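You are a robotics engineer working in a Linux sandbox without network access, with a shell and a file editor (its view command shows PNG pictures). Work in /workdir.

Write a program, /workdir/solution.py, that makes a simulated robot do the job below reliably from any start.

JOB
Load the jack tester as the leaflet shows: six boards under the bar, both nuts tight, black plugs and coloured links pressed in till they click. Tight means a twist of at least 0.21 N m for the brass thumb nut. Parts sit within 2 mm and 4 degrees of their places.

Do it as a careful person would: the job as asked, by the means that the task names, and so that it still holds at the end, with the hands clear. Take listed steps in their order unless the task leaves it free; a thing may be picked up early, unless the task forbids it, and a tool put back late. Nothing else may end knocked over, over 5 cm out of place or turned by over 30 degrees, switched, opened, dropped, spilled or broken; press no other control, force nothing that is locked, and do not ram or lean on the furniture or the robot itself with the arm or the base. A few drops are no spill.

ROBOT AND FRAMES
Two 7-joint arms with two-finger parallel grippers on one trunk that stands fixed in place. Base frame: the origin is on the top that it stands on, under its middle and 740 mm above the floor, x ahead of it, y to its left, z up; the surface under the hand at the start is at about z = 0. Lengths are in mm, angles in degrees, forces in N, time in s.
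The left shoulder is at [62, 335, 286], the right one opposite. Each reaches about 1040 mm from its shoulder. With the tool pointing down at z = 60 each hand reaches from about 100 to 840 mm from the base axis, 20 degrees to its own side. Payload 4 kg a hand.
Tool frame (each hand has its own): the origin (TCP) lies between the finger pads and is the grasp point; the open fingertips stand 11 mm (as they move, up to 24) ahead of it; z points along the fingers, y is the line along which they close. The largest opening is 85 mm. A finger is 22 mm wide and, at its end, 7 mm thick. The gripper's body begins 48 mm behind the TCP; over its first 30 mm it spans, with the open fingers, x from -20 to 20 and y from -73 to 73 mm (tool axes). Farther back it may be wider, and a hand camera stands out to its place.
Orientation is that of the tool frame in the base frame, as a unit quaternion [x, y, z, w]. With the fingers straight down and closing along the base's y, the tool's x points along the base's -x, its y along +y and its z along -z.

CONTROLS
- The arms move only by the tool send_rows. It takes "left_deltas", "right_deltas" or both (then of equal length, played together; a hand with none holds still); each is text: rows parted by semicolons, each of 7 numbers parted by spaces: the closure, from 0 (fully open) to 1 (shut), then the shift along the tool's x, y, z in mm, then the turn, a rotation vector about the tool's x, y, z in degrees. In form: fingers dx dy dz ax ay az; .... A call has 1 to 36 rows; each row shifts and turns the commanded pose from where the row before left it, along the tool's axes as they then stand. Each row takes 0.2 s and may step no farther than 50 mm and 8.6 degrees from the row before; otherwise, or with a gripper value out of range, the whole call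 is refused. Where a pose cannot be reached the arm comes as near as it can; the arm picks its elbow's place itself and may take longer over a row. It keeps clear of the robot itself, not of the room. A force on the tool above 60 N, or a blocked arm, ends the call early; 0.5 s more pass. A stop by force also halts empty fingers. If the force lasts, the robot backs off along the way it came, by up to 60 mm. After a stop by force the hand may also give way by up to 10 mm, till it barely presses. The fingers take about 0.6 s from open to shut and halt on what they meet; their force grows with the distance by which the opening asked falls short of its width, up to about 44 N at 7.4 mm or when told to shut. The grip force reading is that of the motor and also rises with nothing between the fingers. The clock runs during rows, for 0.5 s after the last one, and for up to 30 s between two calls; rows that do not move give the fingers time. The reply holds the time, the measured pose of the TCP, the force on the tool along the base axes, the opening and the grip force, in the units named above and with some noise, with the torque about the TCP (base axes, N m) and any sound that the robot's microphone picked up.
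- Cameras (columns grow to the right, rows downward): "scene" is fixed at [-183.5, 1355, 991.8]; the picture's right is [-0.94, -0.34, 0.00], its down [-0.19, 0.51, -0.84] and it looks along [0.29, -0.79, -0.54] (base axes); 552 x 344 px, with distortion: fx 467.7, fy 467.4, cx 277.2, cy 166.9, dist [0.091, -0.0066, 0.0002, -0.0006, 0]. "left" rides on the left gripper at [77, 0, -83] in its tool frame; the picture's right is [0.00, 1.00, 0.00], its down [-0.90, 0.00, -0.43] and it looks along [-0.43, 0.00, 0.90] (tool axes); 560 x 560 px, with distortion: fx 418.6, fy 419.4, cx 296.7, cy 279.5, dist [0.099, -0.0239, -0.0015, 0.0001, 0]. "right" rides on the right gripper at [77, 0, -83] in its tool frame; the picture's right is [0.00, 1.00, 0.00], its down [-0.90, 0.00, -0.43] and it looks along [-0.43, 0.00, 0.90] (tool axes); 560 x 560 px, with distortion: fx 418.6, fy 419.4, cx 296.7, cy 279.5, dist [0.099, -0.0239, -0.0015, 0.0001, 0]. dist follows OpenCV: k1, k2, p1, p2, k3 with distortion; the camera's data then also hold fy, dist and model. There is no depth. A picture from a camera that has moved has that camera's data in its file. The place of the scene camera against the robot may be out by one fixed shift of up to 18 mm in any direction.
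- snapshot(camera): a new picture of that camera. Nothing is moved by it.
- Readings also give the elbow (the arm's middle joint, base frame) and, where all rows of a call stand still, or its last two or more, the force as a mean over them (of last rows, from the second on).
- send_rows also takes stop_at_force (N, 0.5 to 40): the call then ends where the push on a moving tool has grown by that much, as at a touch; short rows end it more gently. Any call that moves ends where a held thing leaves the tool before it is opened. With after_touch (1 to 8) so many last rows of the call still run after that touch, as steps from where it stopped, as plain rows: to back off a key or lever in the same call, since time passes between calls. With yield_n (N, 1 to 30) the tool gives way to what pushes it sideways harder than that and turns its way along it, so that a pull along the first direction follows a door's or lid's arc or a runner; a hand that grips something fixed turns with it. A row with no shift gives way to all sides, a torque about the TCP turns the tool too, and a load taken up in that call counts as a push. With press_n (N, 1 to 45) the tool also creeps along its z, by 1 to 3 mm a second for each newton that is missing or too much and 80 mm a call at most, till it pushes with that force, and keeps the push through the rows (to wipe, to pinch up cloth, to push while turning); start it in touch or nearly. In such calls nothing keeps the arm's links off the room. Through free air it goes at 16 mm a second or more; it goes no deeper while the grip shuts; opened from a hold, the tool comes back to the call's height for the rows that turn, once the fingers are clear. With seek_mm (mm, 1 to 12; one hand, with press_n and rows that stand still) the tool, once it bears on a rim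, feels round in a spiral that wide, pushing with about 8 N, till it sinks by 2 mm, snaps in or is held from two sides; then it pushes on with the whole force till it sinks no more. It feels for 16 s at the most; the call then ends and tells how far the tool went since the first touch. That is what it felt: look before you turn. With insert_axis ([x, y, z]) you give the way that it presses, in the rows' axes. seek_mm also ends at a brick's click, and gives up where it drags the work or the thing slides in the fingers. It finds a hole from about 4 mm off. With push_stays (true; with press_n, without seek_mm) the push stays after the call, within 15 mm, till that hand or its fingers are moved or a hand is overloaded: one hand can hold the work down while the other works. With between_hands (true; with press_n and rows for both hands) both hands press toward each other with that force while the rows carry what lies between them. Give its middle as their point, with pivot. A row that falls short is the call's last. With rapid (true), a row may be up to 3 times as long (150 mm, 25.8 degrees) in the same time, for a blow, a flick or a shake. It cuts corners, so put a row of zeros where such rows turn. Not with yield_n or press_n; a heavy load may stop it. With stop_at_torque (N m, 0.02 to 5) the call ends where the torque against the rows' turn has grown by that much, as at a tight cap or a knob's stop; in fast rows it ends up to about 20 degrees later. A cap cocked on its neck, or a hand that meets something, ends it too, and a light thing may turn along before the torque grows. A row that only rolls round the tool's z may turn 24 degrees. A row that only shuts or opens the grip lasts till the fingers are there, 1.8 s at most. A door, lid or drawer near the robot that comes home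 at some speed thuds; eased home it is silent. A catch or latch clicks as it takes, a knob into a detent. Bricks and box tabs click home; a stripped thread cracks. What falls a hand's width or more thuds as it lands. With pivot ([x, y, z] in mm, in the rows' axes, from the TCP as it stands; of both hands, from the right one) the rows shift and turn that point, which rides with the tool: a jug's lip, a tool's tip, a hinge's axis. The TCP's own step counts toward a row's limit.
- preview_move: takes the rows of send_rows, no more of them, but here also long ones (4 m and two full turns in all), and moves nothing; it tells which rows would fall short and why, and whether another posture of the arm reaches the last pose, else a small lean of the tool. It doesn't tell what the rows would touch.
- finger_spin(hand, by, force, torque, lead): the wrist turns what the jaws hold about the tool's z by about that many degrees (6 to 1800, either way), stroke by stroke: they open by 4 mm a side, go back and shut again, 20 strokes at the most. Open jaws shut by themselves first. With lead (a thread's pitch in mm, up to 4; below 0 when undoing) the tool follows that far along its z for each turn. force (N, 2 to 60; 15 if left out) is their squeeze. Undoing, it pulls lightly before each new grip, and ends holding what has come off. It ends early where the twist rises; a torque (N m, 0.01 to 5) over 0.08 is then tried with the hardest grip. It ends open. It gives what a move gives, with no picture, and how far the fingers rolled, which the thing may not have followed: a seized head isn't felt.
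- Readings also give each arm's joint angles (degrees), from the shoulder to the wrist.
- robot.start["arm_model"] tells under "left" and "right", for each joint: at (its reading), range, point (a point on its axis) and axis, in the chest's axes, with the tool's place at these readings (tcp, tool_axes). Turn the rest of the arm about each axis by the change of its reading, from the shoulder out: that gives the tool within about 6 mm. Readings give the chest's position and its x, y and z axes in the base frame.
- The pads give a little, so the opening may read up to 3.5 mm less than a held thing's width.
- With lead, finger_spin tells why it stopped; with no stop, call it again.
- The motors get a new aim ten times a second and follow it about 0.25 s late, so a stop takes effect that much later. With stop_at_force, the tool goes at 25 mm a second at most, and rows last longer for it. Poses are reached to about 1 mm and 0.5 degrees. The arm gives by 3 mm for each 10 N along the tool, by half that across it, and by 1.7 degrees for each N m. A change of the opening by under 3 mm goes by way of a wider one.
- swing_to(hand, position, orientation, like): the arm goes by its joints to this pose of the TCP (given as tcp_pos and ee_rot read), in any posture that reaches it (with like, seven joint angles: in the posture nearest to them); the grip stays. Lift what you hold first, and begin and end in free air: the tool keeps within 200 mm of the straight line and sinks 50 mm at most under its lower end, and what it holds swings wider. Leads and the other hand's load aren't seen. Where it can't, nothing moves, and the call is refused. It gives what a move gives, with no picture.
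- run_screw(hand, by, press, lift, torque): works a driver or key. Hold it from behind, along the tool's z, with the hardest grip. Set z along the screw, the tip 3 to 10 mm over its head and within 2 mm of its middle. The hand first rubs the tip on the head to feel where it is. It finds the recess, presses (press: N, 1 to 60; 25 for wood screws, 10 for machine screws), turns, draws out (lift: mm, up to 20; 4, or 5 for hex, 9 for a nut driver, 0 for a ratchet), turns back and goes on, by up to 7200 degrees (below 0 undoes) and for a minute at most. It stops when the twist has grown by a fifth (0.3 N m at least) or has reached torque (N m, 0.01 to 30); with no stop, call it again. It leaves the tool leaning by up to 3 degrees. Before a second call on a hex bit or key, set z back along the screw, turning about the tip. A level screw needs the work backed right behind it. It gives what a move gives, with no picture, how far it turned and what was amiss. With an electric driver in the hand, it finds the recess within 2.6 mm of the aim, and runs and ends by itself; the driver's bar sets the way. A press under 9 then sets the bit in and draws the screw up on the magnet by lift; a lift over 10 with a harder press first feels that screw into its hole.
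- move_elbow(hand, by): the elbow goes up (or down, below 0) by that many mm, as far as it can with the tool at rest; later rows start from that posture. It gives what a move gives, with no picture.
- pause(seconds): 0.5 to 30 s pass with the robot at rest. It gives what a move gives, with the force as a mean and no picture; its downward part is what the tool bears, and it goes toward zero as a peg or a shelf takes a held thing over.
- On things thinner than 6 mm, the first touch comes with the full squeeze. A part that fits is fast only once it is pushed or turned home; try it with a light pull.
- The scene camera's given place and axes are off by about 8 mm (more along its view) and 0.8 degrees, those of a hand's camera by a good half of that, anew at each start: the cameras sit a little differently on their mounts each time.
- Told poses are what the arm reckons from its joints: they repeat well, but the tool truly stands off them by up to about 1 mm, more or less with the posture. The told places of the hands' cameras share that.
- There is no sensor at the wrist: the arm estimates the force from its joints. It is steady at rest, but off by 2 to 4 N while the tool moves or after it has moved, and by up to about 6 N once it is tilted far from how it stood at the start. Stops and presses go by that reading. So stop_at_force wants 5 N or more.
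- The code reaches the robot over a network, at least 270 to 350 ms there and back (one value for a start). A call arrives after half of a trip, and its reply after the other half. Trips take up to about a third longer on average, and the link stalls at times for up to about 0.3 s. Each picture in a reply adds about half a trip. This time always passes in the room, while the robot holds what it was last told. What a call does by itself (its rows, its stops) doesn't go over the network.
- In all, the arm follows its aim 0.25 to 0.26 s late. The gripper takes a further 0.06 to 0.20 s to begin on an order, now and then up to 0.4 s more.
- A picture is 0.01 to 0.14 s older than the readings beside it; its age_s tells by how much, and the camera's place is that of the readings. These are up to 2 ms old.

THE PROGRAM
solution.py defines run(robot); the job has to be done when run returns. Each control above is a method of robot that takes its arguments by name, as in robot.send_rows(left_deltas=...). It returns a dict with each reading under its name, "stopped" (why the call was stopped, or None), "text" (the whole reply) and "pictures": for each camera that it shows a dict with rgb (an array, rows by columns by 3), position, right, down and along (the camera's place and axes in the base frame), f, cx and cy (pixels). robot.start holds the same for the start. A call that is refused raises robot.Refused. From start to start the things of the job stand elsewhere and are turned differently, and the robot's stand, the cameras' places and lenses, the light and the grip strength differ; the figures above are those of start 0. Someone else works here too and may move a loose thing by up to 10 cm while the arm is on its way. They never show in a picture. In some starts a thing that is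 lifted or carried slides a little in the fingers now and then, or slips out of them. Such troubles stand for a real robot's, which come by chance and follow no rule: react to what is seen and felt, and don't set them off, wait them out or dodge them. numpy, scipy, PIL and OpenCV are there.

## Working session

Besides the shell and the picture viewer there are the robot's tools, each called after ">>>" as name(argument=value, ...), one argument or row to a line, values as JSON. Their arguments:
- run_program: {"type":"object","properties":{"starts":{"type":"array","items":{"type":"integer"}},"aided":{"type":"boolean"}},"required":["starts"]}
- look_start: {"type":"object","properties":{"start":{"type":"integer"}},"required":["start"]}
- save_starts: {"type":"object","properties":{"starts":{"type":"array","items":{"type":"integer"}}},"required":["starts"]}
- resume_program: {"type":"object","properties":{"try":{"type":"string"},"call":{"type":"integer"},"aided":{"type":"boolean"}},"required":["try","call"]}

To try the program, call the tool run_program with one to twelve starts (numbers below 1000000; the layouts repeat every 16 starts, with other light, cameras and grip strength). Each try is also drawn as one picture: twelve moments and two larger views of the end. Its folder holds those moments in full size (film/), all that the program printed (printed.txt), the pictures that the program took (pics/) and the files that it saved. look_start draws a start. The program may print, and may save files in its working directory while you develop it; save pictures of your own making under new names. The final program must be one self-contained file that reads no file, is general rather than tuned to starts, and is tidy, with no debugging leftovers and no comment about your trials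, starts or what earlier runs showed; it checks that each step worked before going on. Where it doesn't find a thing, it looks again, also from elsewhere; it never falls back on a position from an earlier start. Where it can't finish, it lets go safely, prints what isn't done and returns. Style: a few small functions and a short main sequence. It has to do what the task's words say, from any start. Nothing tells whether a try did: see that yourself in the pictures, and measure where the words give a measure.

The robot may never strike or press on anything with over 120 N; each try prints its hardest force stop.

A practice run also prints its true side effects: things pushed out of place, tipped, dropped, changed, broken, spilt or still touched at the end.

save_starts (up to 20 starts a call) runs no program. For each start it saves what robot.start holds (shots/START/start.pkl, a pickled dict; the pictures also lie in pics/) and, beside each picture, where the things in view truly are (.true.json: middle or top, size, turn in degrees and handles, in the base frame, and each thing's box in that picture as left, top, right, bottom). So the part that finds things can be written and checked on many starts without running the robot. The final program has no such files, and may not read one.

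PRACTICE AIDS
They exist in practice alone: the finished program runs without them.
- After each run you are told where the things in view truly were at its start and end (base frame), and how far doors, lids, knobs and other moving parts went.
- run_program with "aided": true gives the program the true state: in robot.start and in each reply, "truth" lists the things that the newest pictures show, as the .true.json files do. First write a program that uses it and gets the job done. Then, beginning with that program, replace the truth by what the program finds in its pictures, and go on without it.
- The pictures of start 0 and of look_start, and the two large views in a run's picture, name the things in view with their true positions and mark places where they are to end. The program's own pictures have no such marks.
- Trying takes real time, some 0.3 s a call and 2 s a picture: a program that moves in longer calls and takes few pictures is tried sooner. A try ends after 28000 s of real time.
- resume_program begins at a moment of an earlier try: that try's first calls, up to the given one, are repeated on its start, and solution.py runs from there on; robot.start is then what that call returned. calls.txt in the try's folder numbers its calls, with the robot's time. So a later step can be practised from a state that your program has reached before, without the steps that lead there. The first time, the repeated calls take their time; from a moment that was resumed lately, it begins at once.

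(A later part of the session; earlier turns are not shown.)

```bash
cd /workdir/dev; cat src/45_* src/50_*
```

```text
# ---------------------------------------------------------------- fitting shapes to pictures

def rim(solid, eye, spacing):
    """Points on the outline of one solid as the eye sees it, and the outward normals there."""
    rays = solid.points - eye
    ahead = unit(rays.mean(0))
    across = np.linalg.svd(ahead[None])[2][1:]
    loop = cv2.convexHull((rays @ across.T / (rays @ ahead)[:, None]).astype(np.float32), returnPoints=False)[:, 0]
    corners, sides = rays[loop], rays[np.roll(loop, -1)] - rays[loop]
    normals = np.cross(sides, unit(corners + sides / 2))
    run = np.r_[0, np.cumsum(norm(normals, axis=1))]
    count = max(6, round(run[-1] / spacing))
    share, n = np.modf(np.interp((np.arange(count) + 0.5) * run[-1] / count, run, np.arange(len(run))))
    n = n.astype(int)
    return eye + corners[n] + share[:, None] * sides[n], unit(normals[n]) * -np.sign(normals[n] @ ahead)[:, None]


def outline(solids, eye, spacing, margin=0.6):
    """Points, outward normals and inner colours of the colour borders that the eye sees on a body."""
    rims = {n: rim(solid, eye, spacing) for n, solid in enumerate(solids) if solid.colour}
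    points, normals = (np.vstack(arrays) for arrays in zip(*rims.values()))
    owners = np.repeat(list(rims), [len(points) for points, _ in rims.values()])
    hits = first_hits(eye, np.vstack([points + step * normals for step in (-margin, 0.05, margin)]), solids)
    inner, beside, outer = np.where(np.isfinite(hits.min(1)), hits.argmin(1), -1).reshape(3, -1)
    colours = np.array([COLOURS.index(solid.colour) if solid.colour else -1 for solid in solids] + [-1])
    keep = (inner == owners) & (colours[beside] != colours[owners]) & (colours[outer] != colours[owners])
    return points[keep], normals[keep], colours[owners[keep]]


def spacing_for(solids):
    return 0.5 + norm(solids[0].high - solids[0].low) / 60


def seen_outline(view, solids, pose, cover):
    """The part of a body's outline that the picture shows, and its share of the whole."""
    points, normals, colours = outline(solids, carry(inv(pose), view.eye[None])[0], spacing_for(solids))
    keep = view.shows(carry(pose, np.vstack([points + normals, points - normals])), cover).reshape(2, -1).all(0)
    return points[keep], normals[keep], colours[keep], keep.sum() / max(len(keep), 1)


def find_edges(view, points, normals, colours, reach):
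    """How far along each normal the picture shows that colour's border, and how clearly (0 to 1)."""
    pixels = view.project(points)
    across = view.project(points + normals) - pixels
    scale = norm(across, axis=1)
    steps = np.arange(-2 * reach - 3, 2 * reach + 4) / 2
    profile = view.sample(pixels[:, None] + steps[:, None] * unit(across)[:, None])
    signal = np.einsum("nsc,nc->ns", profile, CHANNELS[colours])
    drop, steps = signal[:, :-4] - signal[:, 4:], steps[3:-3]
    before, here, after = drop[:, :-2], drop[:, 1:-1], drop[:, 2:]
    strength = here / (profile[:, 3:-3].mean(-1) + 15) * ((here >= before) & (here > after))
    pick = np.arange(len(points)), (np.sqrt(np.maximum(strength - 0.05, 0)) * np.exp(-0.7 * (steps / reach) ** 2)).argmax(1)
    fine = 0.25 * (after - before)[pick] / np.maximum((2 * here - before - after)[pick], 1e-6)
    return (steps[pick[1]] + fine.clip(-0.25, 0.25)), scale, ramp(strength[pick], 0.05, 0.2)


def levers(points, normals, origin):
    """How far points move along their normals for each mm of shift and each degree of turn about the origin."""
    return np.c_[normals, np.radians(np.cross(points - origin, normals))]


def edge_equations(view, border, pose, reach):
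    """Weighted points, normals and misses of an outline against the picture."""
    points, normals = carry(pose, border[0]), border[1] @ pose[:3, :3].T
    miss, scale, clarity = find_edges(view, points, normals, border[2], reach)
    weight = np.sqrt(clarity / (1 + (miss / (0.25 * reach)) ** 2))
    return points, normals * (scale * weight)[:, None], miss * weight


def calibrate(arm, views, tester):
    """Fit the camera's mount to the nest and the open fingers; returns where this arm finds the tester."""
    nest, pads, start = nest_shape(), pad_shape(), tester
    slack = np.array([30, 30, 1, 0.03, 0.03, 5, 3, 3, 3, 0.3, 0.3, 0.3])
    for reach in (30, 30, 20, 12, 8, 6, 5, 5, 3, 3, 2, 2):
        rows = [np.diag(1 / slack)]
        misses = [np.concatenate(offset(tester, start) + offset(np.eye(4), inv(arm.mount) @ CAMERA)) / slack]
        for view, on_bench in product(views, (1, 0) if reach < 6 else (1,)):
            border = seen_outline(view, nest, tester, []) if on_bench else outline(pads, arm.mount[:3, 3], 1)
            points, normals, miss = edge_equations(view, border, tester if on_bench else view.tool, reach)
            local = carry(inv(view.camera), points), normals @ view.camera[:3, :3]
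            rows.append(np.c_[on_bench * levers(points, normals, tester[:3, 3]), -levers(*local, 0)])
            misses.append(miss)
        step = np.linalg.lstsq(np.vstack(rows), np.concatenate(misses), rcond=None)[0]
        tester, arm.mount = moved(tester, step[:3], step[3:6]), arm.mount @ frame(step[6:9], step[9:])
    spots = carry(tester, lattice((15, 30), (-100, 100), (DECK, DECK), 5))
    deck = np.vstack([view.sample(view.project(spots))[view.shows(spots)] for view in views])
    deck = deck[deck[:, 1] <= np.median(deck[:, 1])]
    arm.gains = (arm.gains * DECK_TINT / np.median(deck / deck[:, 1:2], 0)).astype(np.float32)
    return tester


def fit(solids, pose, views, cover, slack=(20, 20, 5, 15, 15, 30), axes=np.eye(3), reach=3.0):
    """Move a body onto its edges in the pictures. Slack is how far it may shift and turn about these axes."""
    start, stiffness = pose, np.kron(np.eye(2), axes.T) / np.array(slack)[:, None]
    for n, span in enumerate((reach, reach, reach / 2, 1, 0.7)):
        if n % 2 == 0:
            borders = [(view, seen_outline(view, solids, pose, cover)) for view in views]
        rows, misses = [stiffness], [stiffness @ np.concatenate(offset(pose, start))]
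        for view, border in borders:
            if len(border[0]):
                points, normals, miss = edge_equations(view, border, pose, max(2, round(span * view.scale(pose[:3, 3]))))
                rows.append(0.5 * levers(points, normals, pose[:3, 3]))
                misses.append(0.5 * miss)
        step = np.linalg.lstsq(np.vstack(rows), np.concatenate(misses), rcond=None)[0]
        pose = moved(pose, step[:3], step[3:])
    return pose


def agreement(solids, pose, view, cover):
    """How many mm of a body's outline the picture bears out, how many are in sight, and what share of all that is."""
    points, normals, colours, visible = seen_outline(view, solids, pose, cover)
    if not len(points):
        return 0.0, 0.0, 0.0
    points, normals = carry(pose, points), normals @ pose[:3, :3].T
    miss, scale, clarity = find_edges(view, points, normals, colours, max(2, round(view.scale(pose[:3, 3]))))
    close = ramp(np.abs(miss) / np.maximum(1, 0.5 * scale), 2, 0.6)
    like = view.likeness(view.sample(view.project(points - 1.3 * normals)), colours)
    return np.sum(clarity * close * like) * spacing_for(solids), len(points) * spacing_for(solids), visible
# ---------------------------------------------------------------- the loose parts

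@dataclass(eq=False)
class Kind:
    """What is known beforehand about one sort of part. Directions and points are in the part's own frame."""
    name: str
    count: int
    shape: list
    colour: str  # its main colour, with the middle and the radius of that patch
    middle: tuple
    radius: float
    rests: list  # the directions that are up when it lies on a flat surface
    leans: np.ndarray  # other directions that may be up
    lays: list  # how it may be laid down: the direction that is up, how far off that it may be let go, and a cost
    round: bool = False

    @cached_property
    def solids(self):
        return [solid for solid in self.shape if (solid.high - solid.low).min() > 1]

    @cached_property
    def points(self):
        """Points all over its surface."""
        points = []
        for solid in self.solids:
            cage = lattice(*zip(solid.low, solid.high), 7)
            middle = solid.points.mean(0)
            points += [cage + (middle - cage) * np.array([first_hits(p, middle[None], [solid])[0] for p in cage])]
        return np.vstack(points)

    @cached_property
    def sketches(self):
        """Its outline from each of the SIGHTS, cut down to the same number of points, and a weight for its length."""
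        outlines = [outline(self.shape, 400 * sight, 2.0) for sight in SIGHTS]
        lengths = np.array([len(points) for points, _, _ in outlines])
        return [np.array([arrays[n][np.linspace(0, len(arrays[n]) - 1, 44).astype(int)] for arrays in outlines], kind)
                for n, kind in enumerate((np.float32, np.float32, int))] + [(lengths / lengths.max()) ** 0.2]

    @cached_property
    def attitudes(self):
        """The ways in which it may lie, each with its patch over the origin and its lowest point on z = 0."""
        poses = upright(np.vstack([self.rests, self.leans])) @ frame(-np.array(self.middle))
        poses[:, 2, 3] -= carry(poses, self.points)[..., 2].min(1)
        return combined(turned(Z, np.arange(0, 360, 15)), poses)


def leaning(angles, ways=1):
    return combined(turned(Z, np.arange(ways) * 360 / ways), turned(Y, np.array(angles)))[:, :3, 2]


SIGHTS = directions(160)
BOARD = Kind("board", 6, board_shape(), "white", (0, -5, 1.6), 16, [Z], leaning([17], 6), [(Z, 35, 0)])
BAR = Kind("bar", 1, bar_shape(), "hole", (0, 0, 4), 6, [Z], np.array([(0, y, 1) for y in (-1.2, -0.4, 0.4, 1.2)]),
           [(Z, 45, 0), (-Z, 45, 0)])
NUT = Kind("nut", 2, nut_shape(), "brass", (0, 0, 0), 13, [Z, X], leaning([15, 30, 45, 60, 75]),
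           [(Z, 30, 0), (X, 5, 6)], True)
PLUG = Kind("plug", 6, plug_shape(), "black", (0, 0, 9), 8, [Z, X], leaning([15, 30, 45, 60, 75, 105, 125]),
            [(X, 30, 0)], True)
LINKS = [Kind(f"{colour} link", 1, link_shape(colour), colour, (0, 0, 7.4), 12, [Z, Y, -Z, X],
              np.array([up for up in directions(50) if up[1] > 0]),
              [(Y, 30, 0), (-Y, 30, 0), (X, 15, 0), (-X, 15, 0), (Z, 0, 0)]) for colour in SOCKET_YS]
KINDS = [BAR, BOARD, *LINKS, NUT, PLUG]


@dataclass(eq=False)
class Part:
    kind: Kind
    pose: np.ndarray
    score: float = 0.0  # the share of its outline that the pictures bear out
    evidence: float = 0.0  # the same in mm, less what they contradict
    views: list = field(default_factory=list)  # the pictures that show it where it is now
    seated: bool = False

    @property
    def middle(self):
        return carry(self.pose, np.array([self.kind.middle]))[0]

    def solids(self):
        return placed(self.kind.solids, self.pose)

    def overlaps(self, other):
        core = carry(self.pose, 0.7 * self.kind.points + 0.3 * np.array(self.kind.middle))
        return clearance(carry(inv(other.pose), core), other.kind.solids, enough=0) < -1


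def judged(kind, pose, views, cover):
    """A part in this pose, with what the pictures say to it."""
    borne, length, visible = np.array([agreement(kind.shape, pose, view, cover) for view in views]).T
    return Part(kind, pose, borne.sum() / max(length.sum(), 1) * ramp(visible.sum(), 0.1, 0.7),
                borne.sum() - 0.45 * length.sum(), [view for view, share in zip(views, visible) if share > 0.3])


def rough_scores(kind, poses, view, margin):
    """How well a part in each of many poses would explain the picture."""
    sights = (unit(np.einsum("nij,ni->nj", poses[:, :3, :3], view.eye - poses[:, :3, 3])) @ SIGHTS.T).argmax(1)
    points, normals, colours, weights = kind.sketches
    inner, outer = (view.sample(view.project((points + step * normals)[sights], poses)) for step in (-margin, margin))
    colours = colours[sights]
    contrast = np.einsum("npc,npc->np", inner - outer, CHANNELS[colours]) / (inner[..., 1] + outer[..., 1] + 30)
    return np.mean(view.likeness(inner, colours) * (0.15 + ramp(contrast, 0.02, 0.2)), 1) * weights[sights]


def search(kind, poses, views):
    """The few best poses near first guesses that were made for the first view."""
    if len(views) > 1:
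        origins = poses[:, :3, 3]
        poses = np.concatenate([moved(poses, views[0].slid(origins, origins[:, 2] + up) - origins) for up in range(-8, 29, 4)])
    poses = poses[np.argsort(-sum(rough_scores(kind, poses, view, 2.5) for view in views))[:20]]
    random, swing = np.random.default_rng(0), min(1, 25 / np.ptp(kind.points[:, 0]))
    for shift, turn, margin in ((1.2, 7, 1.8), (0.6, 4, 1.2)):
        shifts, turns = random.normal(size=(2, 30 * len(poses), 3))
        poses = moved(np.repeat(poses, 30, 0), shift * shifts, turn * swing * turns)
        scores = np.mean([rough_scores(kind, poses, view, margin) for view in views], 0).reshape(-1, 30)
        poses, scores = poses[scores.argmax(1) + 30 * np.arange(len(scores))], scores.max(1)
    best = []
    for n in np.argsort(-scores):
        if scores[n] > max(0.33, 0.85 * scores.max()) and all(
                norm(poses[n, :3, 3] - pose[:3, 3]) > 5 or angle_between(poses[n, :3, 2], pose[:3, 2]) > 15 for pose in best):
            best.append(poses[n])
    return best[:3]


def patches(kind, view, middle, extent, height=12.0):
    """Points at a height that lie in line with blobs of a kind's main colour, the clearest first."""
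    step = kind.radius / 4
    ticks = np.arange(-extent - 3 * kind.radius, extent + 3 * kind.radius, step)
    grid = np.stack(np.meshgrid(middle[0] + ticks, middle[1] + ticks, height), -1)[:, :, 0].astype(np.float32)
    like = view.likeness(view.sample(view.project(grid)), COLOURS.index(kind.colour))
    blobs = cv2.GaussianBlur(like, (0, 0), 2.2) - cv2.GaussianBlur(like, (0, 0), 5.5)
    peaks = (blobs > 0.15) & (blobs == cv2.dilate(blobs, np.ones((9, 9))))
    points = grid[peaks][np.argsort(-blobs[peaks])].astype(float)
    return points[np.abs(points - middle)[:, :2].max(1) < extent]


def guesses(kind, view, foot):
    """Poses of a part whose patch is in line with a point of the surface that it lies on."""
    poses = combined(frame(foot + lattice((-1, 1), (-1, 1), (0, 0), 1) * kind.radius * 0.28), kind.attitudes)
    heights = carry(poses, np.array([kind.middle]))[:, 0, 2]
    return moved(poses, (view.slid(foot, heights) - foot) * (1, 1, 0))


def bar_guesses(holes):
    """Poses of the bar that put two of its holes on these points."""
    poses = []
    for a, b in combinations(holes, 2):
        pitches = round(norm(b - a) / 40)
        if 1 <= pitches <= 3 and abs(norm(b - a) / pitches - 40) < 4:
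            between = frame((a + b) / 2, np.degrees(np.arctan2(*(b - a)[1::-1])) * Z)
            poses += [between @ frame((20 * pitches - x, 0, -8)) for x in JACK_YS[:-pitches]]
    return combined(poses, BAR.attitudes[:len(BAR.leans) + 1])


class Scene:
    """What is known of the bench, and how it is found in pictures."""

    def __init__(self, robot_body):
        self.robot_body = self.standing = robot_body
        self.fixtures = []
        self.leaflets = [easel(420, (-1500, 1500)), box((690, 900), (-1500, 1500), (0, 1500))]
        self.tester = None
        self.parts = []

    def set_tester(self, tester):
        self.tester, self.fixtures = tester, placed(fixture_shapes(), tester)
        self.standing = self.robot_body + placed(neighbour_shapes(), tester)
        self.leaflets = [easel(160, (-1000, 350)).at(tester)]

    def loose(self, kind=None):
        return [part for part in self.parts if not part.seated and kind in (part.kind, None)]

    def supports(self, without=None):
        seated = [solid for part in self.parts if part.seated and part is not without for solid in part.solids()]
        return [BENCH] + self.fixtures + seated

    def cover(self, without=None):
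        return self.supports(without) + self.standing + self.leaflets

    def obstacles(self, without=None):
        loose = [solid for part in self.parts if not part.seated and part is not without for solid in part.solids()]
        return self.cover(without) + loose

    def fit_leaflets(self, views):
        sheet = box((0, 297), (-210, 210), (-0.5, 0), "paper").at(turned(Y, -62))
        points, normals = rim(sheet, np.array([-300, 0, 500]), 30)
        self.leaflets = []
        for y, spare in ((0, easel(170, (-300, 320))), (-650, easel(205, (-950, -385)))):
            poses = self.tester @ frame(lattice((150, 270), (y - 160, y + 160), (0, 0), 7))
            scores = sum((view.likeness(view.sample(view.project(points - side * 7 * normals, poses)), COLOURS.index("paper"))
                          * side).sum(1) for view in views for side in (1, -1))
            pose = fit([sheet], poses[scores.argmax()], views, self.standing, (30, 30, 0.01, 0.01, 0.01, 5), reach=8)
            self.leaflets.append(easel(0, (-212, 212)).at(pose) if scores.max() > 5 else spare.at(self.tester))

    def feet(self, view, points):
        """Where the lines of sight through these points meet a surface on which a part could lie."""
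        if not len(points):
            return points
        feet = view.eye + (points - view.eye) * np.minimum(first_hits(view.eye, points, self.supports()).min(1), 9)[:, None]
        x, y, _ = carry(inv(self.tester), feet).T
        return feet[view.shows(feet, self.standing + self.leaflets) & (x > -345) & (x < 425) & (y > -690) & (y < 615)]

    def flattened(self, part, within=12, depth=3):
        """The pose in which a part would lie flat on the surface under it, if that is about how it lies."""
        ups = np.vstack([part.kind.rests, np.negative(part.kind.rests)]) @ part.pose[:3, :3].T
        if part.kind.round and abs(part.pose[2, 2]) < 0.5:
            ups = (Z - part.pose[2, 2] * part.pose[:3, 2])[None]
        up = ups[ups[:, 2].argmax()]
        pose = frame(part.middle) @ upright(up) @ frame(-part.middle) @ part.pose
        drops = np.arange(-3, depth, 0.1)
        poses = moved(pose, np.outer(-drops, Z))
        touching = clearance(carry(poses, part.kind.points), self.supports(), enough=1) < 0.05
        return poses[touching.argmax()] if angle_between(up, Z) < within and touching.argmax() else None

    def refined(self, kind, poses, views, reach=2.0):
        """The part that explains the pictures best, starting from these poses."""
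        cover, slack = self.cover(), (20, 20, 10 if len(views) > 1 else 1, 15, 15, 30)
        parts = [judged(kind, fit(kind.shape, pose, views, cover, slack, reach=reach), views, cover) for pose in poses]
        best = max(parts, key=lambda part: part.evidence, default=None)
        if not best or best.score < 0.45:
            return None
        pose = self.flattened(best)
        if pose is not None:
            flat = judged(kind, fit(kind.shape, pose, views, cover, (9, 9, 0.01, 0.01, 0.01, 30), reach=1.5), views, cover)
            return flat if flat.score > best.score - 0.04 else best
        return best

    def explains(self, view, point):
        """Whether a part that is well borne out lies in line with this point."""
        sure = [part for part in self.parts if part.seated or (part.score > 0.7 and len(part.views) > 1)]
        near = point + lattice((-4, 4), (-4, 4), (0, 0), 8)
        return bool(sure) and hidden(view.eye, 2 * near - view.eye, [solid for part in sure for solid in part.solids()]).any()

    def admit(self, part):
        """Add a part to those known, unless a better one is in its place."""
        if part and part.score > 0.52:
            rivals = [other for other in self.parts if other.overlaps(part) or part.overlaps(other)]
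            if all(not other.seated and other.evidence < part.evidence for other in rivals):
                self.parts = [other for other in self.parts if other not in rivals] + [part]

    def find_parts(self, views, middle=None, extent=380, kinds=KINDS):
        """Look for parts not yet known in pictures taken at about the same time."""
        cover = self.cover()
        for kind, view in product(kinds, views):
            centre = view.on_level((280, 250), 12)[0] if middle is None else view.slid(middle, 12)
            points = patches(kind, view, centre, extent + 100 * (kind is BAR))
            for foot in self.feet(view, points) if kind is not BAR else [None]:
                if kind is BAR:
                    poses, others = bar_guesses(points[view.shows(points, self.standing + self.leaflets)][:50]), views
                elif not self.explains(view, foot):
                    poses = guesses(kind, view, foot)
                else:
                    continue
                if len(poses):
                    self.admit(self.examine(kind, poses, view, views, cover))

    def examine(self, kind, poses, view, views, cover):
        scores = rough_scores(kind, poses, view, 2.5)
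        if scores.max() < 0.4:
            return None
        poses = poses[np.argsort(-scores)[:120]]
        body = carry(poses[0], kind.points[::5]) + 3 * Z
        worth = {other: other.shows(body, cover).mean() for other in views if other is not view}
        others = sorted((other for other in worth if worth[other] > 0.4), key=lambda other: -worth[other] * other.scale(body[0]))
        views = [view] + others[:2]
        return self.refined(kind, search(kind, poses, views), views)

    def review(self, views, middle, extent):
        """Bring the list of parts round a place up to date."""
        for part in self.loose():
            if part in self.parts and clearance(middle[None], part.solids(), enough=extent) < extent:
                now = judged(part.kind, part.pose, views, self.obstacles(part))
                if len(now.views) > 1:
                    self.parts.remove(part)
                    self.admit(self.refined(part.kind, [part.pose], views, 3))
        self.find_parts(views, middle, extent)
```

```bash
cd /workdir/dev; cat src/60_* src/65_*
```

```text
# ---------------------------------------------------------------- moving about the bench

def raised(chain, joints, height):
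    """The posture with the hand lifted by about that much."""
    lifted = chain.like(joints, moved(chain.forward(joints)[0], height * Z))
    if np.isfinite(chain.strain(lifted)) and np.abs(lifted - joints).max() < 60:
        return lifted
    return joints - np.eye(7)[1] * chain.signs[1] * height / 6


def waypoints(arm, start, goal, scattered):
    """Postures that a route may lead through: the two ends, some above and behind them, and some at random."""
    chain, stops = arm.chain, [start, goal]
    for end in (start, goal):
        back = chain.like(end, chain.forward(end)[0] @ frame(-70 * Z))
        lifted = [raised(chain, end, height) for height in (45, 100, 170, 260)]
        stops += lifted + [back, np.where(np.isin(np.arange(7), (1, 3)), arm.parked, lifted[1])]
    random = np.random.default_rng(scattered)
    between = start + (goal - start) * random.choice((0, 0.5, 1), (scattered, 1))
    spread = random.normal((0, -20, 0, -10, 0, 0, 0), (35, 20, 25, 25, 25, 30, 30), (scattered, 7))
    stops = np.vstack([stops, between + spread * random.uniform(0.2, 1.3, (scattered, 1))])
    return stops[np.r_[True, True, np.isfinite(chain.strain(stops[2:]))]]


class Cell(Scene):
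    """The robot and what is known of the bench."""

    def __init__(self, robot):
        readings = dict(robot.start)
        self.robot = robot
        self.arms = [Arm(robot, side, readings) for side in ("left", "right")]
        self.failed_grips = []
        super().__init__(MAST + [solid for arm in self.arms for solid in arm.column])

    def other(self, arm):
        return self.arms[arm is self.arms[0]]

    def room(self, arm, joints, gap, solids, enough=25.0):
        """The clearance of the arm, its hand and its load in each posture."""
        tools = arm.chain.forward(joints)[0]
        gaps = np.minimum(hand_clearance(tools, gap, solids, enough),
                          clearance(arm.chain.balls(joints), solids, Chain.RADII, enough))
        if arm.load:
            points = carry(tools @ arm.load.in_hand, arm.load.part.kind.points)
            gaps = np.minimum(gaps, clearance(points, solids, 0, enough))
        return gaps

    def route(self, arm, goal, solids):
        """The postures of a short way to the goal that keeps clear of the solids, or None."""
        ends = np.array([arm.joints, goal])
        at_ends = self.room(arm, ends, arm.gap, solids)

        def is_free(a, b):
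            path = np.linspace(a, b, int(np.abs(b - a).max() / 2.5) + 2)
            wanted = np.minimum(20, (at_ends - 1.5 + 0.6 * np.abs(path[:, None] - ends).max(-1)).min(1))
            return all((self.room(arm, path[n::4], arm.gap, solids) > wanted[n::4]).all() for n in range(min(4, len(path))))

        for scattered in (0, 60) if at_ends[1] > 0 else ():
            stops = waypoints(arm, *ends, scattered)
            stops = np.vstack([ends, stops[2:][self.room(arm, stops[2:], arm.gap, solids) > 20]])
            lengths, checked = np.abs((stops[:, None] - stops) * (1.5, 1.5, 1, 1, 1, 1, 0.7)).max(-1) + 25, set()
            while len(checked) < 300:
                total, onward = dijkstra(lengths, indices=1, return_predecessors=True)
                if np.isinf(total[0]):
                    break
                way = [0]
                while way[-1] != 1:
                    a, b = way[-1], onward[way[-1]]
                    fresh = (a, b) not in checked
                    checked.add((a, b))
                    if fresh and not is_free(stops[a], stops[b]):
                        lengths[a, b] = lengths[b, a] = np.inf
                        break
                    way.append(b)
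                else:
                    return stops[way[1:]]
        return None

    def travel(self, arm, goal, make_way=True):
        """Take the arm through free air to a posture; the other arm gives way if it has to and holds nothing."""
        other, solids = self.other(arm), self.obstacles(arm.load and arm.load.part)
        if make_way and not other.load:
            if self.room(arm, np.linspace(arm.joints, goal, 12)[2:], arm.gap, other.solids(other.joints), 50).min() < 50:
                self.park(other)
        stops = self.route(arm, goal, solids + other.solids(other.joints))
        if stops is None and make_way and not other.load:
            self.park(other)
            stops = self.route(arm, goal, solids + other.solids(other.joints))
        if stops is None:
            raise NoWay(f"no free way for the {arm.side} arm")
        for stop in stops:
            arm.swing(stop)

    def park(self, arm):
        goal = np.r_[arm.parked[:6], np.clip(arm.joints[6], -150, 150)]
        if arm.joints[5] * goal[5] < 0:
            goal[4:6] = np.copysign(155, arm.joints[4]), -goal[5]
        if np.abs(goal - arm.joints).max() > 30:
            with suppress(NoWay):
                self.travel(arm, goal, make_way=False)

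    def snap(self, arm):
        picture = self.robot.snapshot(camera=arm.side)["pictures"][arm.side]
        return View(picture, arm.told, arm, arm.gap, self.other(arm).silhouette())

    def anchored(self, view):
        """A picture of the tester, with the camera's place corrected by where it shows the nest."""
        cover = [solid for part in self.parts for solid in part.solids()]
        seen = fit(nest_shape(), self.tester, [view], cover, (0.6, 0.6, 0.3, 0.02, 0.02, 0.1), reach=2)
        view.told = inv(view.arm.correction) @ self.tester @ inv(seen) @ view.tool
        return view

    def look(self, target, distance, slant=20, arms=None, apart=(), drawback=lambda sights: 0):
        """Picture a place from about that distance and slant, and not from where the `apart` views were."""
        sights = combined(turned(Z, np.arange(0, 360, 30)), turned(Y, 180 - np.arange(10, 61, 10)))
        cost = np.abs(angle_between(sights[:, :3, 2], -Z) - slant) / 12 + drawback(sights[:, :3, 2])
        for view in apart:
            cost += np.maximum(0, 45 - angle_between(sights[:, :3, 2], target - view.eye)) / 8
        aims, cost = combined(sights, turned(Z, np.arange(0, 360, 45))), np.repeat(cost, 8)
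        busy = [solid for arm in self.arms if arm.load for solid in arm.solids(arm.joints)]
        solids, options = self.obstacles(), []
        for arm, stretch in product(arms or self.arms, (1, 1.3, 1.7)):
            tools = frame(target) @ aims @ frame(-distance * stretch * Z) @ inv(arm.mount)
            joints = arm.chain.inverse(tools, SWIVELS[:6], FLIPS[:6])
            total = arm.chain.strain(joints) + np.nan_to_num(norm(joints - arm.joints, axis=-1)) / 100
            for n, k in enumerate(total.argmin(1)):
                options.append((total[n, k] + cost[n] + 5 * (stretch - 1), arm, joints[n, k], tools[n]))
        tries = 0
        for total, arm, joints, tool in sorted(options, key=lambda option: option[0])[:400]:
            if not np.isfinite(total) or tool[2, 3] < 85 or self.room(arm, joints[None], OPEN, busy, 60)[0] < 60:
                continue
            in_sight = first_hits((tool @ arm.mount)[:3, 3], target[None], self.standing + self.fixtures).min() > 0.97
            if in_sight and tries < 6 and self.room(arm, joints[None], OPEN, solids)[0] > 22:
                tries += 1
                with suppress(NoWay):
                    self.travel(arm, joints)
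                    return self.snap(arm)
        raise NoWay("no place to look from")
# ---------------------------------------------------------------- finding things

def tester_in(view):
    """The tester's frame, roughly, if the picture shows its whole nest."""
    nest, (red, _, blue) = nest_shape(), np.moveaxis(np.log(view.rgb + np.float32(6)), -1, 0)
    for level in (0.5, 0.3, 0.15):
        for contour in cv2.findContours(np.uint8(red - blue > level), cv2.RETR_LIST, cv2.CHAIN_APPROX_SIMPLE)[0]:
            if cv2.contourArea(contour) < 2000:
                continue
            middle, size, yaw = cv2.minAreaRect(view.on_level(contour, DECK + 2)[:, :2].astype(np.float32))
            if abs(max(size) - 253) < 20 and abs(min(size) - 62) < 10:
                poses = combined(frame((*middle, 0), (yaw + 90 * (size[0] > size[1])) * Z), HALF_TURN,
                                 frame(lattice((26, 26), (-16, 16), (0, 0), 8)))
                poses = [fit(nest, pose, [view], [], (20, 20, 0.01, 0.01, 0.01, 5), reach=5) for pose in poses]
                best = max(poses, key=lambda pose: agreement(nest, pose, view, [])[0])
                borne, length, _ = agreement(nest[-6:], fit(nest, best, [view], [], (9, 9, 20, 1, 1, 2)), view, [])
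                if borne > 0.25 * length:
                    return best
    return None


def find_tester(cell):
    here = np.mean([arm.tool[1, 3] for arm in cell.arms])
    for slant, y in product((20, 40), (here, 0, 250, 500, -250, -500)):
        with suppress(Setback):
            tester = tester_in(cell.look(np.array([300, y, DECK]), 480, slant))
            if tester is not None:
                return tester
    raise Setback("the tester is not in sight")


def learn_camera(cell, arm, guess):
    """Calibrate one camera. Returns where it finds the tester, and its pictures."""
    target = carry(guess, np.array([(-10, 0, 45)]))[0]
    for slant in (30, 40, 20):
        views = []
        for _ in range(3):
            views.append(cell.look(target, 240, slant, [arm], views))
        for shift in (0 * Y, -9 * Y, 9 * Y, -7 * X, 7 * X):
            arm.mount = CAMERA
            tester = calibrate(arm, views, moved(guess, shift))
            borne, length, _ = np.array([agreement(nest_shape(), tester, view, []) for view in views]).T
            if (borne > 0.65 * length).all():
                return tester, views
    raise Setback(f"the {arm.side} camera could not be calibrated")


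def learn_station(cell):
    """Find the tester, calibrate both cameras on it and map what stands round it. Returns the pictures."""
    cell.set_tester(find_tester(cell))
    views, found = [], []
    for arm in cell.arms:
        tester, own = learn_camera(cell, arm, found[0] if found else cell.tester)
        views += own
        found.append(tester)
    shift, turn = offset(np.eye(4), moved(found[0], *np.divide(offset(*found), 2)))
    cell.set_tester(frame(shift, turn * Z))
    for arm, tester in zip(cell.arms, found):
        arm.correction = cell.tester @ inv(tester)
    cell.fit_leaflets(views)
    return views


def survey(cell, views, slant=15):
    """Picture the whole work area and list the parts on it."""
    for x, y in ((130, -360), (-180, -360), (-180, -120), (110, -120), (110, 130), (-180, 130), (-160, 380), (110, 380)):
        with suppress(Setback):
            views.append(cell.look(carry(cell.tester, np.array([(x, y, 45)]))[0], 380, slant))
    if len(views) > 8:
        cell.fit_leaflets(views)
    cell.find_parts(views[::-1])


def look_round(cell, place, distance, extent):
    """Look at a place from two sides and update what is known of the parts round it. Returns the pictures."""
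    views = []
    for slant in (20, 30):
        views.append(cell.look(place, distance, slant, apart=views))
    cell.review(views, place, extent)
    return views


def inspect(cell, part):
    """The part as a close look finds it now."""
    place, (distance, extent) = part.middle + 6 * Z, (260, 190) if part.kind is BAR else (170, 90)
    part.score, part.evidence = 0, -np.inf
    views = look_round(cell, place, distance, extent)
    cell.parts = [other for other in cell.parts if other is not part]
    near = [other for other in cell.loose(part.kind) if norm(other.middle - place) < 35 and set(views) & set(other.views)]
    if not near:
        look_round(cell, place, 330, 180)
        raise Setback(f"no {part.kind.name} is where one was expected")
    return min(near, key=lambda other: norm(other.middle - place))


def watch_load(cell, arm):
    """Pictures of a held part: by its own hand's camera and, if there is room, by the other hand's from the side."""
    part, views = arm.load.part, [cell.snap(arm)]
    points = carry(part.pose, part.kind.points[::1 + len(part.kind.points) // 150])
    distance, hand = 300 if part.kind is BAR else 220, arm.silhouette()

    def drawback(sights):
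        unseen = np.array([hidden(part.middle - distance * sight, points, hand).mean() for sight in sights])
        return 8 * unseen + 5 * np.maximum(0, 0.6 - np.abs(sights @ arm.tool[:3, 1]))

    with suppress(NoWay):
        views.append(cell.look(part.middle, distance, 55, [cell.other(arm)], views, drawback))
    return [cell.anchored(view) for view in views]


def measure_load(cell, arm, views):
    """Find how the part now sits between the fingers."""
    grip, kind, cover = arm.load, arm.load.part.kind, cell.cover()
    slack = (3, 0.5, 3, 0.5, 6, 4 if kind is BOARD else 0.5)
    found = judged(kind, fit(kind.shape, arm.tool @ grip.in_hand, views, cover, slack, arm.tool[:3, :3], 2.5), views, cover)
    if found.score > 0.3:
        grip.in_hand = inv(arm.tool) @ found.pose
    return found
```

```bash
cd /workdir/dev; cat src/70_* src/80_* src/90_*
```

```text
# ---------------------------------------------------------------- planning grips

HOVER = 70.0
MOST_LEAN = 66.0
ALL_TILTS = np.arange(-165, 181, 15)
SKEWS = list(product((0, -6, 6, -11, 11), (0, -12, 12, -24, 24), (0, -12, 12, -24, 24)))  # shift, lean and twist of a grip


class Hold:
    """A pair of faces that a part can be gripped by.

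    In each of the frames the fingers close along y and reach down to z = 0. The face is given by its
    ranges of x and z there; `share` is how much of it the pads cover in a good grip.
    """

    def __init__(self, frames, width, face, share, tilts, cost=0.0):
        tilts = np.array(tilts)
        height = 11 * (np.abs(np.sin(np.radians(tilts))) + np.abs(np.cos(np.radians(tilts))))
        tools = frame(np.outer(height, Z)) @ turned(Y, 180 + tilts) @ frame((11 - tip_reach(width)) * Z)
        self.tools = combined(frames, tools)
        self.faces = np.repeat(carry(frames, lattice(face[0], (0, 0), face[1], 2)), len(tilts), 0)
        self.width, self.share, self.cost = width, share, cost

    def firmness(self, tools, faces):
        x, _, z = np.moveaxis(carry(inv(tools), faces), -1, 0)
        depth = np.minimum(11 - np.abs(x), tip_reach(self.width) - z)
        return np.minimum(1, ramp(depth, 0.5, 3).mean(-1) / self.share)


@lru_cache(maxsize=None)
def holds_of(kind):
    """Those that cost 5 or more are only good for laying the part down elsewhere."""
    sideways, endways = turned(Z, 90), turned(X, 90)
    if kind is BOARD:
        return [Hold(combined(frame((0, 8, 10.9)), ROLLS), 11, ((0, 0), (0, 7)), 0.65, [0, -15, 15, -30, 30]),
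                Hold(combined(frame((0, 4, -9)), sideways, HALF_TURN), 30, ((-17, 17), (10, 10)), 0.4, ALL_TILTS, 5)]
    if kind is BAR:
        frames = combined(turned(X, np.array([0, 180])), frame([(x, 0, -6) for x in (0, -20, 20)]), HALF_TURN)
        return [Hold(frames, 26, ((-20, 20), (2, 10)), 0.3, [0, -15, 15, -30, 30]),
                Hold(combined(HALF_TURN, endways, frame(-4 * Z), HALF_TURN), 8, ((-20, 20), (0, 17)), 0.3, [0, -30, 30], 5)]
    if kind is NUT:
        return [Hold(combined(frame(-3 * Z), ROLLS), 28, ((0, 0), (1, 10)), 0.7, ALL_TILTS),
                Hold(combined(ROLLS, endways, frame(-6 * Z), HALF_TURN), 15, ((-6, 6), (0, 12)), 0.5, [0], 5)]
    if kind is PLUG:
        return [Hold(combined(frame(-5 * Z), ROLLS), 13, ((0, 0), (-2, 24)), 0.5, ALL_TILTS),
                Hold(combined(ROLLS, endways, frame(-5 * Z), HALF_TURN), 43, ((0, 0), (5, 5)), 1, [0], 6)]
    return [Hold(HALF_TURN, 13, ((-12, 12), (0, 19)), 0.4, ALL_TILTS),
            Hold(combined(sideways, HALF_TURN), 33, ((-2, 2), (0, 19)), 0.5, ALL_TILTS, 1),
            Hold(combined(HALF_TURN, endways, frame(-5 * Z), HALF_TURN), 39, ((-8, 8), (5, 5)), 1, [0], 6)]


@dataclass(eq=False)
class Seat:
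    """Where a part belongs: its equally good poses there, and how high above them it is lined up."""
    kind: Kind
    poses: np.ndarray
    height: float
    lean: float  # how far from upright the hand may be as it puts the part in
    part: Part = None

    def misfit(self, pose):
        """How far a pose is off the seat: sideways, in height and in angle."""
        shift = pose[:3, 3] - self.poses[0, :3, 3]
        axes = [2] if self.kind.round else [0, 2]
        angles = np.max([angle_between(self.poses[:, :3, n], pose[:3, n]) for n in axes], 0)
        return np.array([norm(shift[:2]), abs(shift[2]), angles.min()])


def seats_on(tester):
    """All seats in the leaflet's order."""
    def at(x, y, z, yaw, *turns):
        return combined(tester @ frame((x, y, z), yaw * Z), *turns)

    return ([Seat(BOARD, at(JACK_X - 8, y, DECK, -90), 9, 32) for y in JACK_YS]
            + [Seat(BAR, at(JACK_X, 0, DECK + 14, 90, HALF_TURN, turned(X, np.array([0, 180]))), 23, 32)]
            + [Seat(NUT, at(JACK_X, y, DECK + 25.5, 0, ROLLS), 14, 6) for y in STUD_YS]
            + [Seat(PLUG, at(JACK_X, y, DECK + 26.5, 0, ROLLS), 17, MOST_LEAN) for y in JACK_YS]
            + [Seat(link, at(SOCKET_X, SOCKET_YS[link.colour], DECK + 6.5, 90, HALF_TURN), 19, MOST_LEAN) for link in LINKS])


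@dataclass(eq=False)
class Grip:
    part: Part
    cost: float
    tool: np.ndarray
    in_hand: np.ndarray  # the part's pose in the tool frame once the fingers have squared it up
    hold: Hold
    gap: float
    arm: Arm = None
    joints: np.ndarray = None  # the posture in which the hand hovers before it


def levelled(part):
    """The part's pose, a round one rolled about its own axis till its y axis is level."""
    roll = np.degrees(np.arctan2(part.pose[2, 1], part.pose[2, 0])) if part.kind.round else 0
    return part.pose @ turned(Z, roll)


def skew_cost(skew):
    return round(np.abs(skew) @ (1 / 6, 1 / 12, 1 / 12))


def free_grips(part, solids, skew=(0, 0, 0), spare=1.2):
    """The grips on a part that leave the hand some room to spare, each as deep as it can be."""
    pose, grips, (shift, lean, twist) = levelled(part), [], skew
    for hold, margin in product(holds_of(part.kind), (5, 2)):
        gap = hold.width + 2 * margin + abs(twist) / 2.5 + abs(lean) / 6
        pinch = frame((tip_reach(hold.width) - 5) * Z)
        askew = pinch @ frame(turn=(lean, 0, twist)) @ inv(pinch)
        tools, faces = pose @ hold.tools @ frame(shift * X) @ askew, carry(pose, hold.faces)
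        closing = frame((tip_reach(hold.width) - tip_reach(gap)) * Z)
        fine = (tools[:, 2, 2] < -0.42) & (np.abs(tools[:, 2, 1]) < 0.8)
        tools, faces = tools[fine], faces[fine]
        room = np.full(len(tools), -np.inf)
        for least_lift in (0, 0, 1.5, 2, 3, 3, 0):
            tight = (room < spare) & (hold.firmness(tools, faces) > 0.35)
            room[tight] = hand_clearance(tools[tight] @ closing, gap, solids, 4)
            tight &= room < spare
            ups = unit(Z - tools[tight, 2, 1, None] * tools[tight, :3, 1])
            tools[tight, :3, 3] += ups * np.maximum(spare + 0.1 - room[tight], least_lift)[:, None]
        firmness = hold.firmness(tools, faces)
        fine = (room >= spare) & (firmness > 0.35)
        tools, firmness = tools[fine], firmness[fine]
        way = np.array([hand_clearance(tools @ frame(-back * Z), gap, solids, 8) for back in (6, 15, 30, 50, HOVER)])
        cost = (hold.cost + skew_cost(skew) + 3 * (1 - firmness) + (5 - margin) / 4 + (8 - way.mean(0)) / 3
                + 5 * np.abs(tools[:, 2, 1]) + 2 * (1 + tools[:, 2, 2])
                + np.maximum(0, norm(tools[:, :2, 3] - pose[:2, 3], axis=1) - 15) / 15)
        grips += [Grip(part, cost[n], tools[n], askew @ inv(tools[n]) @ part.pose, hold, gap)
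                  for n in np.flatnonzero(way.min(0) >= spare)]
    return grips


def best_posture(arm, starts, ends, solids, like):
    """For straight strokes: the cheapest posture at the start of each that keeps the arm clear, and its cost."""
    joints, cost = arm.chain.stroke_strain(starts, ends)
    cost = cost + np.nan_to_num(norm(joints - like, axis=-1)) / 150
    possible = np.isfinite(cost)
    room = clearance(arm.chain.balls(arm.chain.inverse(ends)[possible]), solids, Chain.RADII, 30)
    cost[possible] += np.where(room < 8, np.inf, (30 - room) / 15)
    pick = np.arange(len(cost)), cost.argmin(1)
    return joints[pick], cost[pick]


def reachable(cell, grips, solids):
    """The grips that an arm can make, the cheapest first; those like one that has failed cost more."""
    options, tools = [], np.array([grip.tool for grip in grips]).reshape(-1, 4, 4)
    for arm in cell.arms if grips else []:
        joints, cost = best_posture(arm, tools @ frame(-HOVER * Z), tools, solids, arm.joints)
        for failed in cell.failed_grips:
            cost += 4 * ((norm((tools - failed)[:, :3, 3], axis=1) < 5) & (np.abs(tools[:, :3, 1] @ failed[:3, 1]) > 0.97))
        options += [replace(grip, cost=grip.cost + cost[n], arm=arm, joints=joints[n])
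                    for n, grip in enumerate(grips) if np.isfinite(cost[n])]
    return sorted(options, key=lambda grip: grip.cost)


def placings(grip, poses, height, lean, solids):
    """The ways to lower a part, so gripped, into one of these poses: cost, pose and the posture above it."""
    tools, gap = poses @ inv(grip.in_hand), grip.hold.width + 8
    tools = tools[angle_between(tools[:, :3, 2], -Z) < lean]
    room = np.minimum(hand_clearance(tools, gap, solids, 8), hand_clearance(tools @ frame(-30 * Z), gap, solids, 8))
    tools, room = tools[room > 0.8], room[room > 0.8]
    if not len(tools):
        return []
    joints, cost = best_posture(grip.arm, moved(tools, (height + 20) * Z), tools, solids, grip.joints)
    cost += (8 - room) / 8 + 3 * (1 + tools[:, 2, 2]) - tools[:, 2, 0]
    return [(cost[n], tools[n] @ grip.in_hand, joints[n]) for n in np.argsort(cost) if np.isfinite(cost[n])]


def seatings(grip, seat, solids):
    return placings(grip, seat.poses, seat.height, seat.lean, solids) if grip.hold.cost < 5 else []


def direct_grip(grips, seat, solids):
    """Which of these grips takes a part to its seat best, or None."""
    grips = [grip for grip in grips
             if angle_between((seat.poses @ inv(grip.in_hand))[:, :3, 2], -Z).min() < seat.lean]
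    best, least = None, np.inf
    for n, grip in enumerate(grips[:80]):
        if grip.cost > least or (best and n > 25):
            break
        for cost, _, _ in seatings(grip, seat, solids)[:1]:
            if grip.cost + cost < least:
                best, least = grip, grip.cost + cost
    return best


def laying(kind, in_hand):
    """How to turn a held part to lay it on the bench, and the cost of what is then left to do."""
    options, back = [], -in_hand[2, :3]
    for up, tipping, cost in kind.lays + [(back, 0, 20)]:
        if kind.round and up[2] == 0:
            up = unit(back * (1, 1, 0) + 1e-6 * X)
        lean = angle_between(up, back)
        excess = max(0, lean - MOST_LEAN + 5)
        if excess <= tipping:
            up = turned(unit(np.cross(up, back)), excess)[:3, :3] @ up
            options.append((cost + lean / 40 + excess / 10 + 3 * abs(in_hand[1, :3] @ up), upright(up)))
    return min(options, key=lambda option: option[0])


def plan_grip(cell, part, seat, skewness=0, spare=1.2):
    """The best grip on a part, askew only if it has to be, and whether it will do for seating the part."""
    solids, grips = cell.obstacles(part), []
    for level in range(skewness + 1):
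        fresh = [grip for skew in SKEWS if skew_cost(skew) == level for grip in free_grips(part, solids, skew, spare)]
        grips = sorted(grips + reachable(cell, fresh, solids), key=lambda grip: grip.cost)
        if grips and grips[0].cost < 9 + level:
            break
    direct = direct_grip(grips, seat, solids)
    if direct and direct.cost < grips[0].cost + 6:
        return direct, True
    return min(grips, key=lambda grip: grip.cost + laying(part.kind, grip.in_hand)[0], default=None), False


def plan_laying(cell, grip, seat):
    """Where on the bare bench to lay a held part so that it can be gripped better: its pose and the posture above."""
    part = grip.part
    solids, attitude = cell.obstacles(part), laying(part.kind, grip.in_hand)[1]
    points, radii = hand_balls(grip.hold.width)
    lowest = min(carry(attitude, part.kind.points)[:, 2].min(),
                 (carry(attitude @ inv(grip.in_hand), points)[:, 2] - radii).min() - 1)
    spots = carry(cell.tester, np.array(list(product(range(-200, 261, 20), range(-560, 561, 20), [3.0]))))
    room = clearance(spots[:, None], [solid for solid in solids if solid is not BENCH], enough=75)
    worth = room / 10 - norm(spots - grip.arm.tool[:3, 3], axis=1) / 200
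    fallback = None
    for _ in range(16):
        spot = spots[worth.argmax()]
        worth[norm(spots - spot, axis=1) < 70] = -np.inf
        poses = combined(frame((*spot[:2], -lowest)), ROLLS[::2], attitude)
        for _, pose, joints in placings(grip, poses, 25, MOST_LEAN, solids):
            fallback = fallback or (pose, joints)
            laid = Part(part.kind, cell.flattened(Part(part.kind, pose), 40, 20))
            if laid.pose is not None and direct_grip(reachable(cell, free_grips(laid, solids), solids), seat, solids):
                return pose, joints
    if not fallback:
        raise Setback(f"no place to lay the {part.kind.name} down")
    return fallback
# ---------------------------------------------------------------- handling parts

TIGHT = 0.32  # N m


def back_off(arm):
    arm.glide(arm.tool @ frame(-HOVER * Z), step=15)
    arm.set_gap(OPEN)


def let_go(arm):
    arm.load = None
    arm.set_gap(min(arm.gap + 7, OPEN))
    back_off(arm)


def take_hold(cell, grip):
    """Close the fingers on a part, and check by the opening that they have it."""
    arm = grip.arm
    cell.failed_grips.append(grip.tool)
    arm.set_gap(grip.gap)
    cell.travel(arm, grip.joints)
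    arm.line_up(grip.tool @ frame(-40 * Z))
    arm.shift(40 * grip.tool[:3, 2], step=4, stop_at_force=8)
    if arm.is_at(grip.tool, 3):
        arm.set_gap(0)
        if abs(arm.gap - grip.hold.width) < 2 + (grip.gap - grip.hold.width) / 5:
            cell.failed_grips.pop()
            return
        arm.set_gap(grip.gap)
    back_off(arm)
    raise Setback(f"the fingers did not get the {grip.part.kind.name}")


def lift(grip):
    arm = grip.arm
    arm.load = grip
    if arm.shift(12 * Z, step=3, settle=0, stop_at_force=25)["stopped"]:
        let_go(arm)
        raise Setback(f"the {grip.part.kind.name} does not come free")
    arm.shift(45 * Z, step=12)


def lay_down(cell, arm, seat):
    """Put the held part on the bare bench, turned so that it is easy to take from there."""
    part = arm.load.part
    pose, joints = plan_laying(cell, arm.load, seat)
    cell.travel(arm, joints)
    arm.glide(pose @ inv(arm.load.in_hand), step=4, stop_at_force=6)
    let_go(arm)
    part.pose = pose


def height_over(arm, goal):
    return arm.load.part.pose[2, 3] - goal[2, 3]


def lower(arm, goal):
    """Lower the held part till it bears on something; returns how far short of its goal that is."""
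    arm.shift(-(height_over(arm, goal) + 2) * Z, step=1.5, settle=2, stop_at_force=6)
    return height_over(arm, goal)


def set_in(cell, arm, goal):
    return lower(arm, goal) < 1.7


def click_in(cell, arm, goal):
    idle, arm.sounds = arm.read("force")[2], []
    if lower(arm, goal) > 8:
        return False
    for _ in range(12):
        if "snap" in arm.sounds or abs(arm.read("force")[2] - idle) > 28:
            break
        arm.shift(-1.5 * Z, settle=2)
    return "snap" in arm.sounds


def screw_on(cell, arm, goal):
    if not 4 < lower(arm, goal) < 10.5:
        return False
    cell.park(cell.other(arm))
    grip, arm.load = arm.load, None
    tighten(grip, goal)
    return True


def tighten(grip, goal):
    """Spin a nut down its stud till the twist is high enough."""
    arm = grip.arm
    for _ in range(5):
        reply = arm.call("finger_spin", hand=arm.side, by=1800, force=15, torque=TIGHT, lead=THREAD_PITCH)
        pose = arm.tool @ grip.in_hand
        if reply["stopped"] or pose[2, 3] < goal[2, 3] - 1:
            break
        arm.line_up(frame((*goal[:2, 3], pose[2, 3])) @ upright(pose[:3, 2]) @ frame(-pose[:3, 3]) @ arm.tool)
    grip.part.pose = goal
    if "torque asked" not in (reply["stopped"] or ""):
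        let_go(arm)
        raise Setback("the nut did not come tight")


def put_in(cell, arm, seat):
    """Carry the held part to its seat and make it fast there."""
    grip, solids = arm.load, cell.obstacles(arm.load.part)
    fasten = {BOARD: set_in, BAR: set_in, NUT: screw_on}.get(seat.kind, click_in)
    for miss in ((0, 0, 0), (0, 0, 0), (1.2, 0, 0), (-1.2, 0, 0)):
        ways = seatings(replace(grip, joints=arm.joints), seat, solids)
        if not ways:
            break
        _, goal, joints = ways[0]
        cell.travel(arm, joints)
        measure_load(cell, arm, watch_load(cell, arm))
        arm.line_up(moved(goal, seat.height * Z) @ inv(grip.in_hand) @ frame(miss))
        if fasten(cell, arm, goal):
            grip.part.pose = goal
            return let_go(arm)
        arm.shift(seat.height * Z, step=4)
    raise Setback(f"the {seat.kind.name} did not go in")


def is_seated(cell, seat, part, views):
    """Whether the pictures show a part in its seat."""
    cover, views = cell.cover(part), [cell.anchored(view) for view in views]
    found = judged(part.kind, fit(part.kind.shape, part.pose, views, cover, (2, 2, 2, 3, 3, 5)), views, cover)
    return found.score > 0.4 and (seat.misfit(found.pose) < (1.5, 1.9, 4)).all()


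def confirm(cell, seat, part):
    """Check a part that was just put in, from other sides if the first look leaves doubt."""
    views = [cell.snap(arm) for arm in cell.arms]
    for slant in (35, 50, None):
        if is_seated(cell, seat, part, views[-2:]):
            seat.part, part.seated = part, True
            return
        for _ in range(2 if slant else 0):
            views.append(cell.look(part.middle + 10 * Z, 280 if part.kind is BAR else 190, slant, apart=views[2:]))
    raise Setback(f"the {seat.kind.name} is not seen in its place")
# ---------------------------------------------------------------- the job

def choose(cell, seat):
    """The loose part that is easiest to take to a seat; the bench is searched again if none is known."""
    for slant in (30, 15, 45):
        if not cell.loose(seat.kind):
            survey(cell, [], slant)
    if not cell.loose(seat.kind):
        raise Setback(f"no loose {seat.kind.name} is in sight")

    def effort(part):
        grip, direct = plan_grip(cell, part, seat)
        return (grip.cost if grip else 30) + 8 * (not direct) + 30 * max(0, 0.7 - part.score)

    return min(cell.loose(seat.kind), key=effort)


def take(cell, part, seat):
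    """Pick a part up. Returns the arm that has it, and whether the grip will do for seating it."""
    for spare in (1.2, 0.3):
        grip, direct = plan_grip(cell, part, seat, 4, spare)
        if grip:
            take_hold(cell, grip)
            lift(grip)
            return grip.arm, direct
    raise Setback(f"there is no room to grip the {part.kind.name}")


def fill(cell, seat):
    part = choose(cell, seat)
    for _ in range(4):
        part = inspect(cell, part)
        arm, direct = take(cell, part, seat)
        if direct:
            put_in(cell, arm, seat)
            return confirm(cell, seat, part)
        lay_down(cell, arm, seat)


def empty_hands(cell, seat):
    for arm in cell.arms:
        with suppress(Setback):
            if arm.load:
                lay_down(cell, arm, seat)
        if arm.fingers:
            let_go(arm)


def run(robot):
    cell = Cell(robot)
    survey(cell, learn_station(cell))
    seats = seats_on(cell.tester)
    for seat in seats:
        for _ in range(6):
            try:
                fill(cell, seat)
            except Setback as setback:
                print(setback)
                empty_hands(cell, seat)
            if seat.part:
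                break
        else:
            if seat.kind is BAR:
                break
    for arm in cell.arms:
        cell.park(arm)
    print("Not done:", [seat.kind.name for seat in seats if not seat.part])
```

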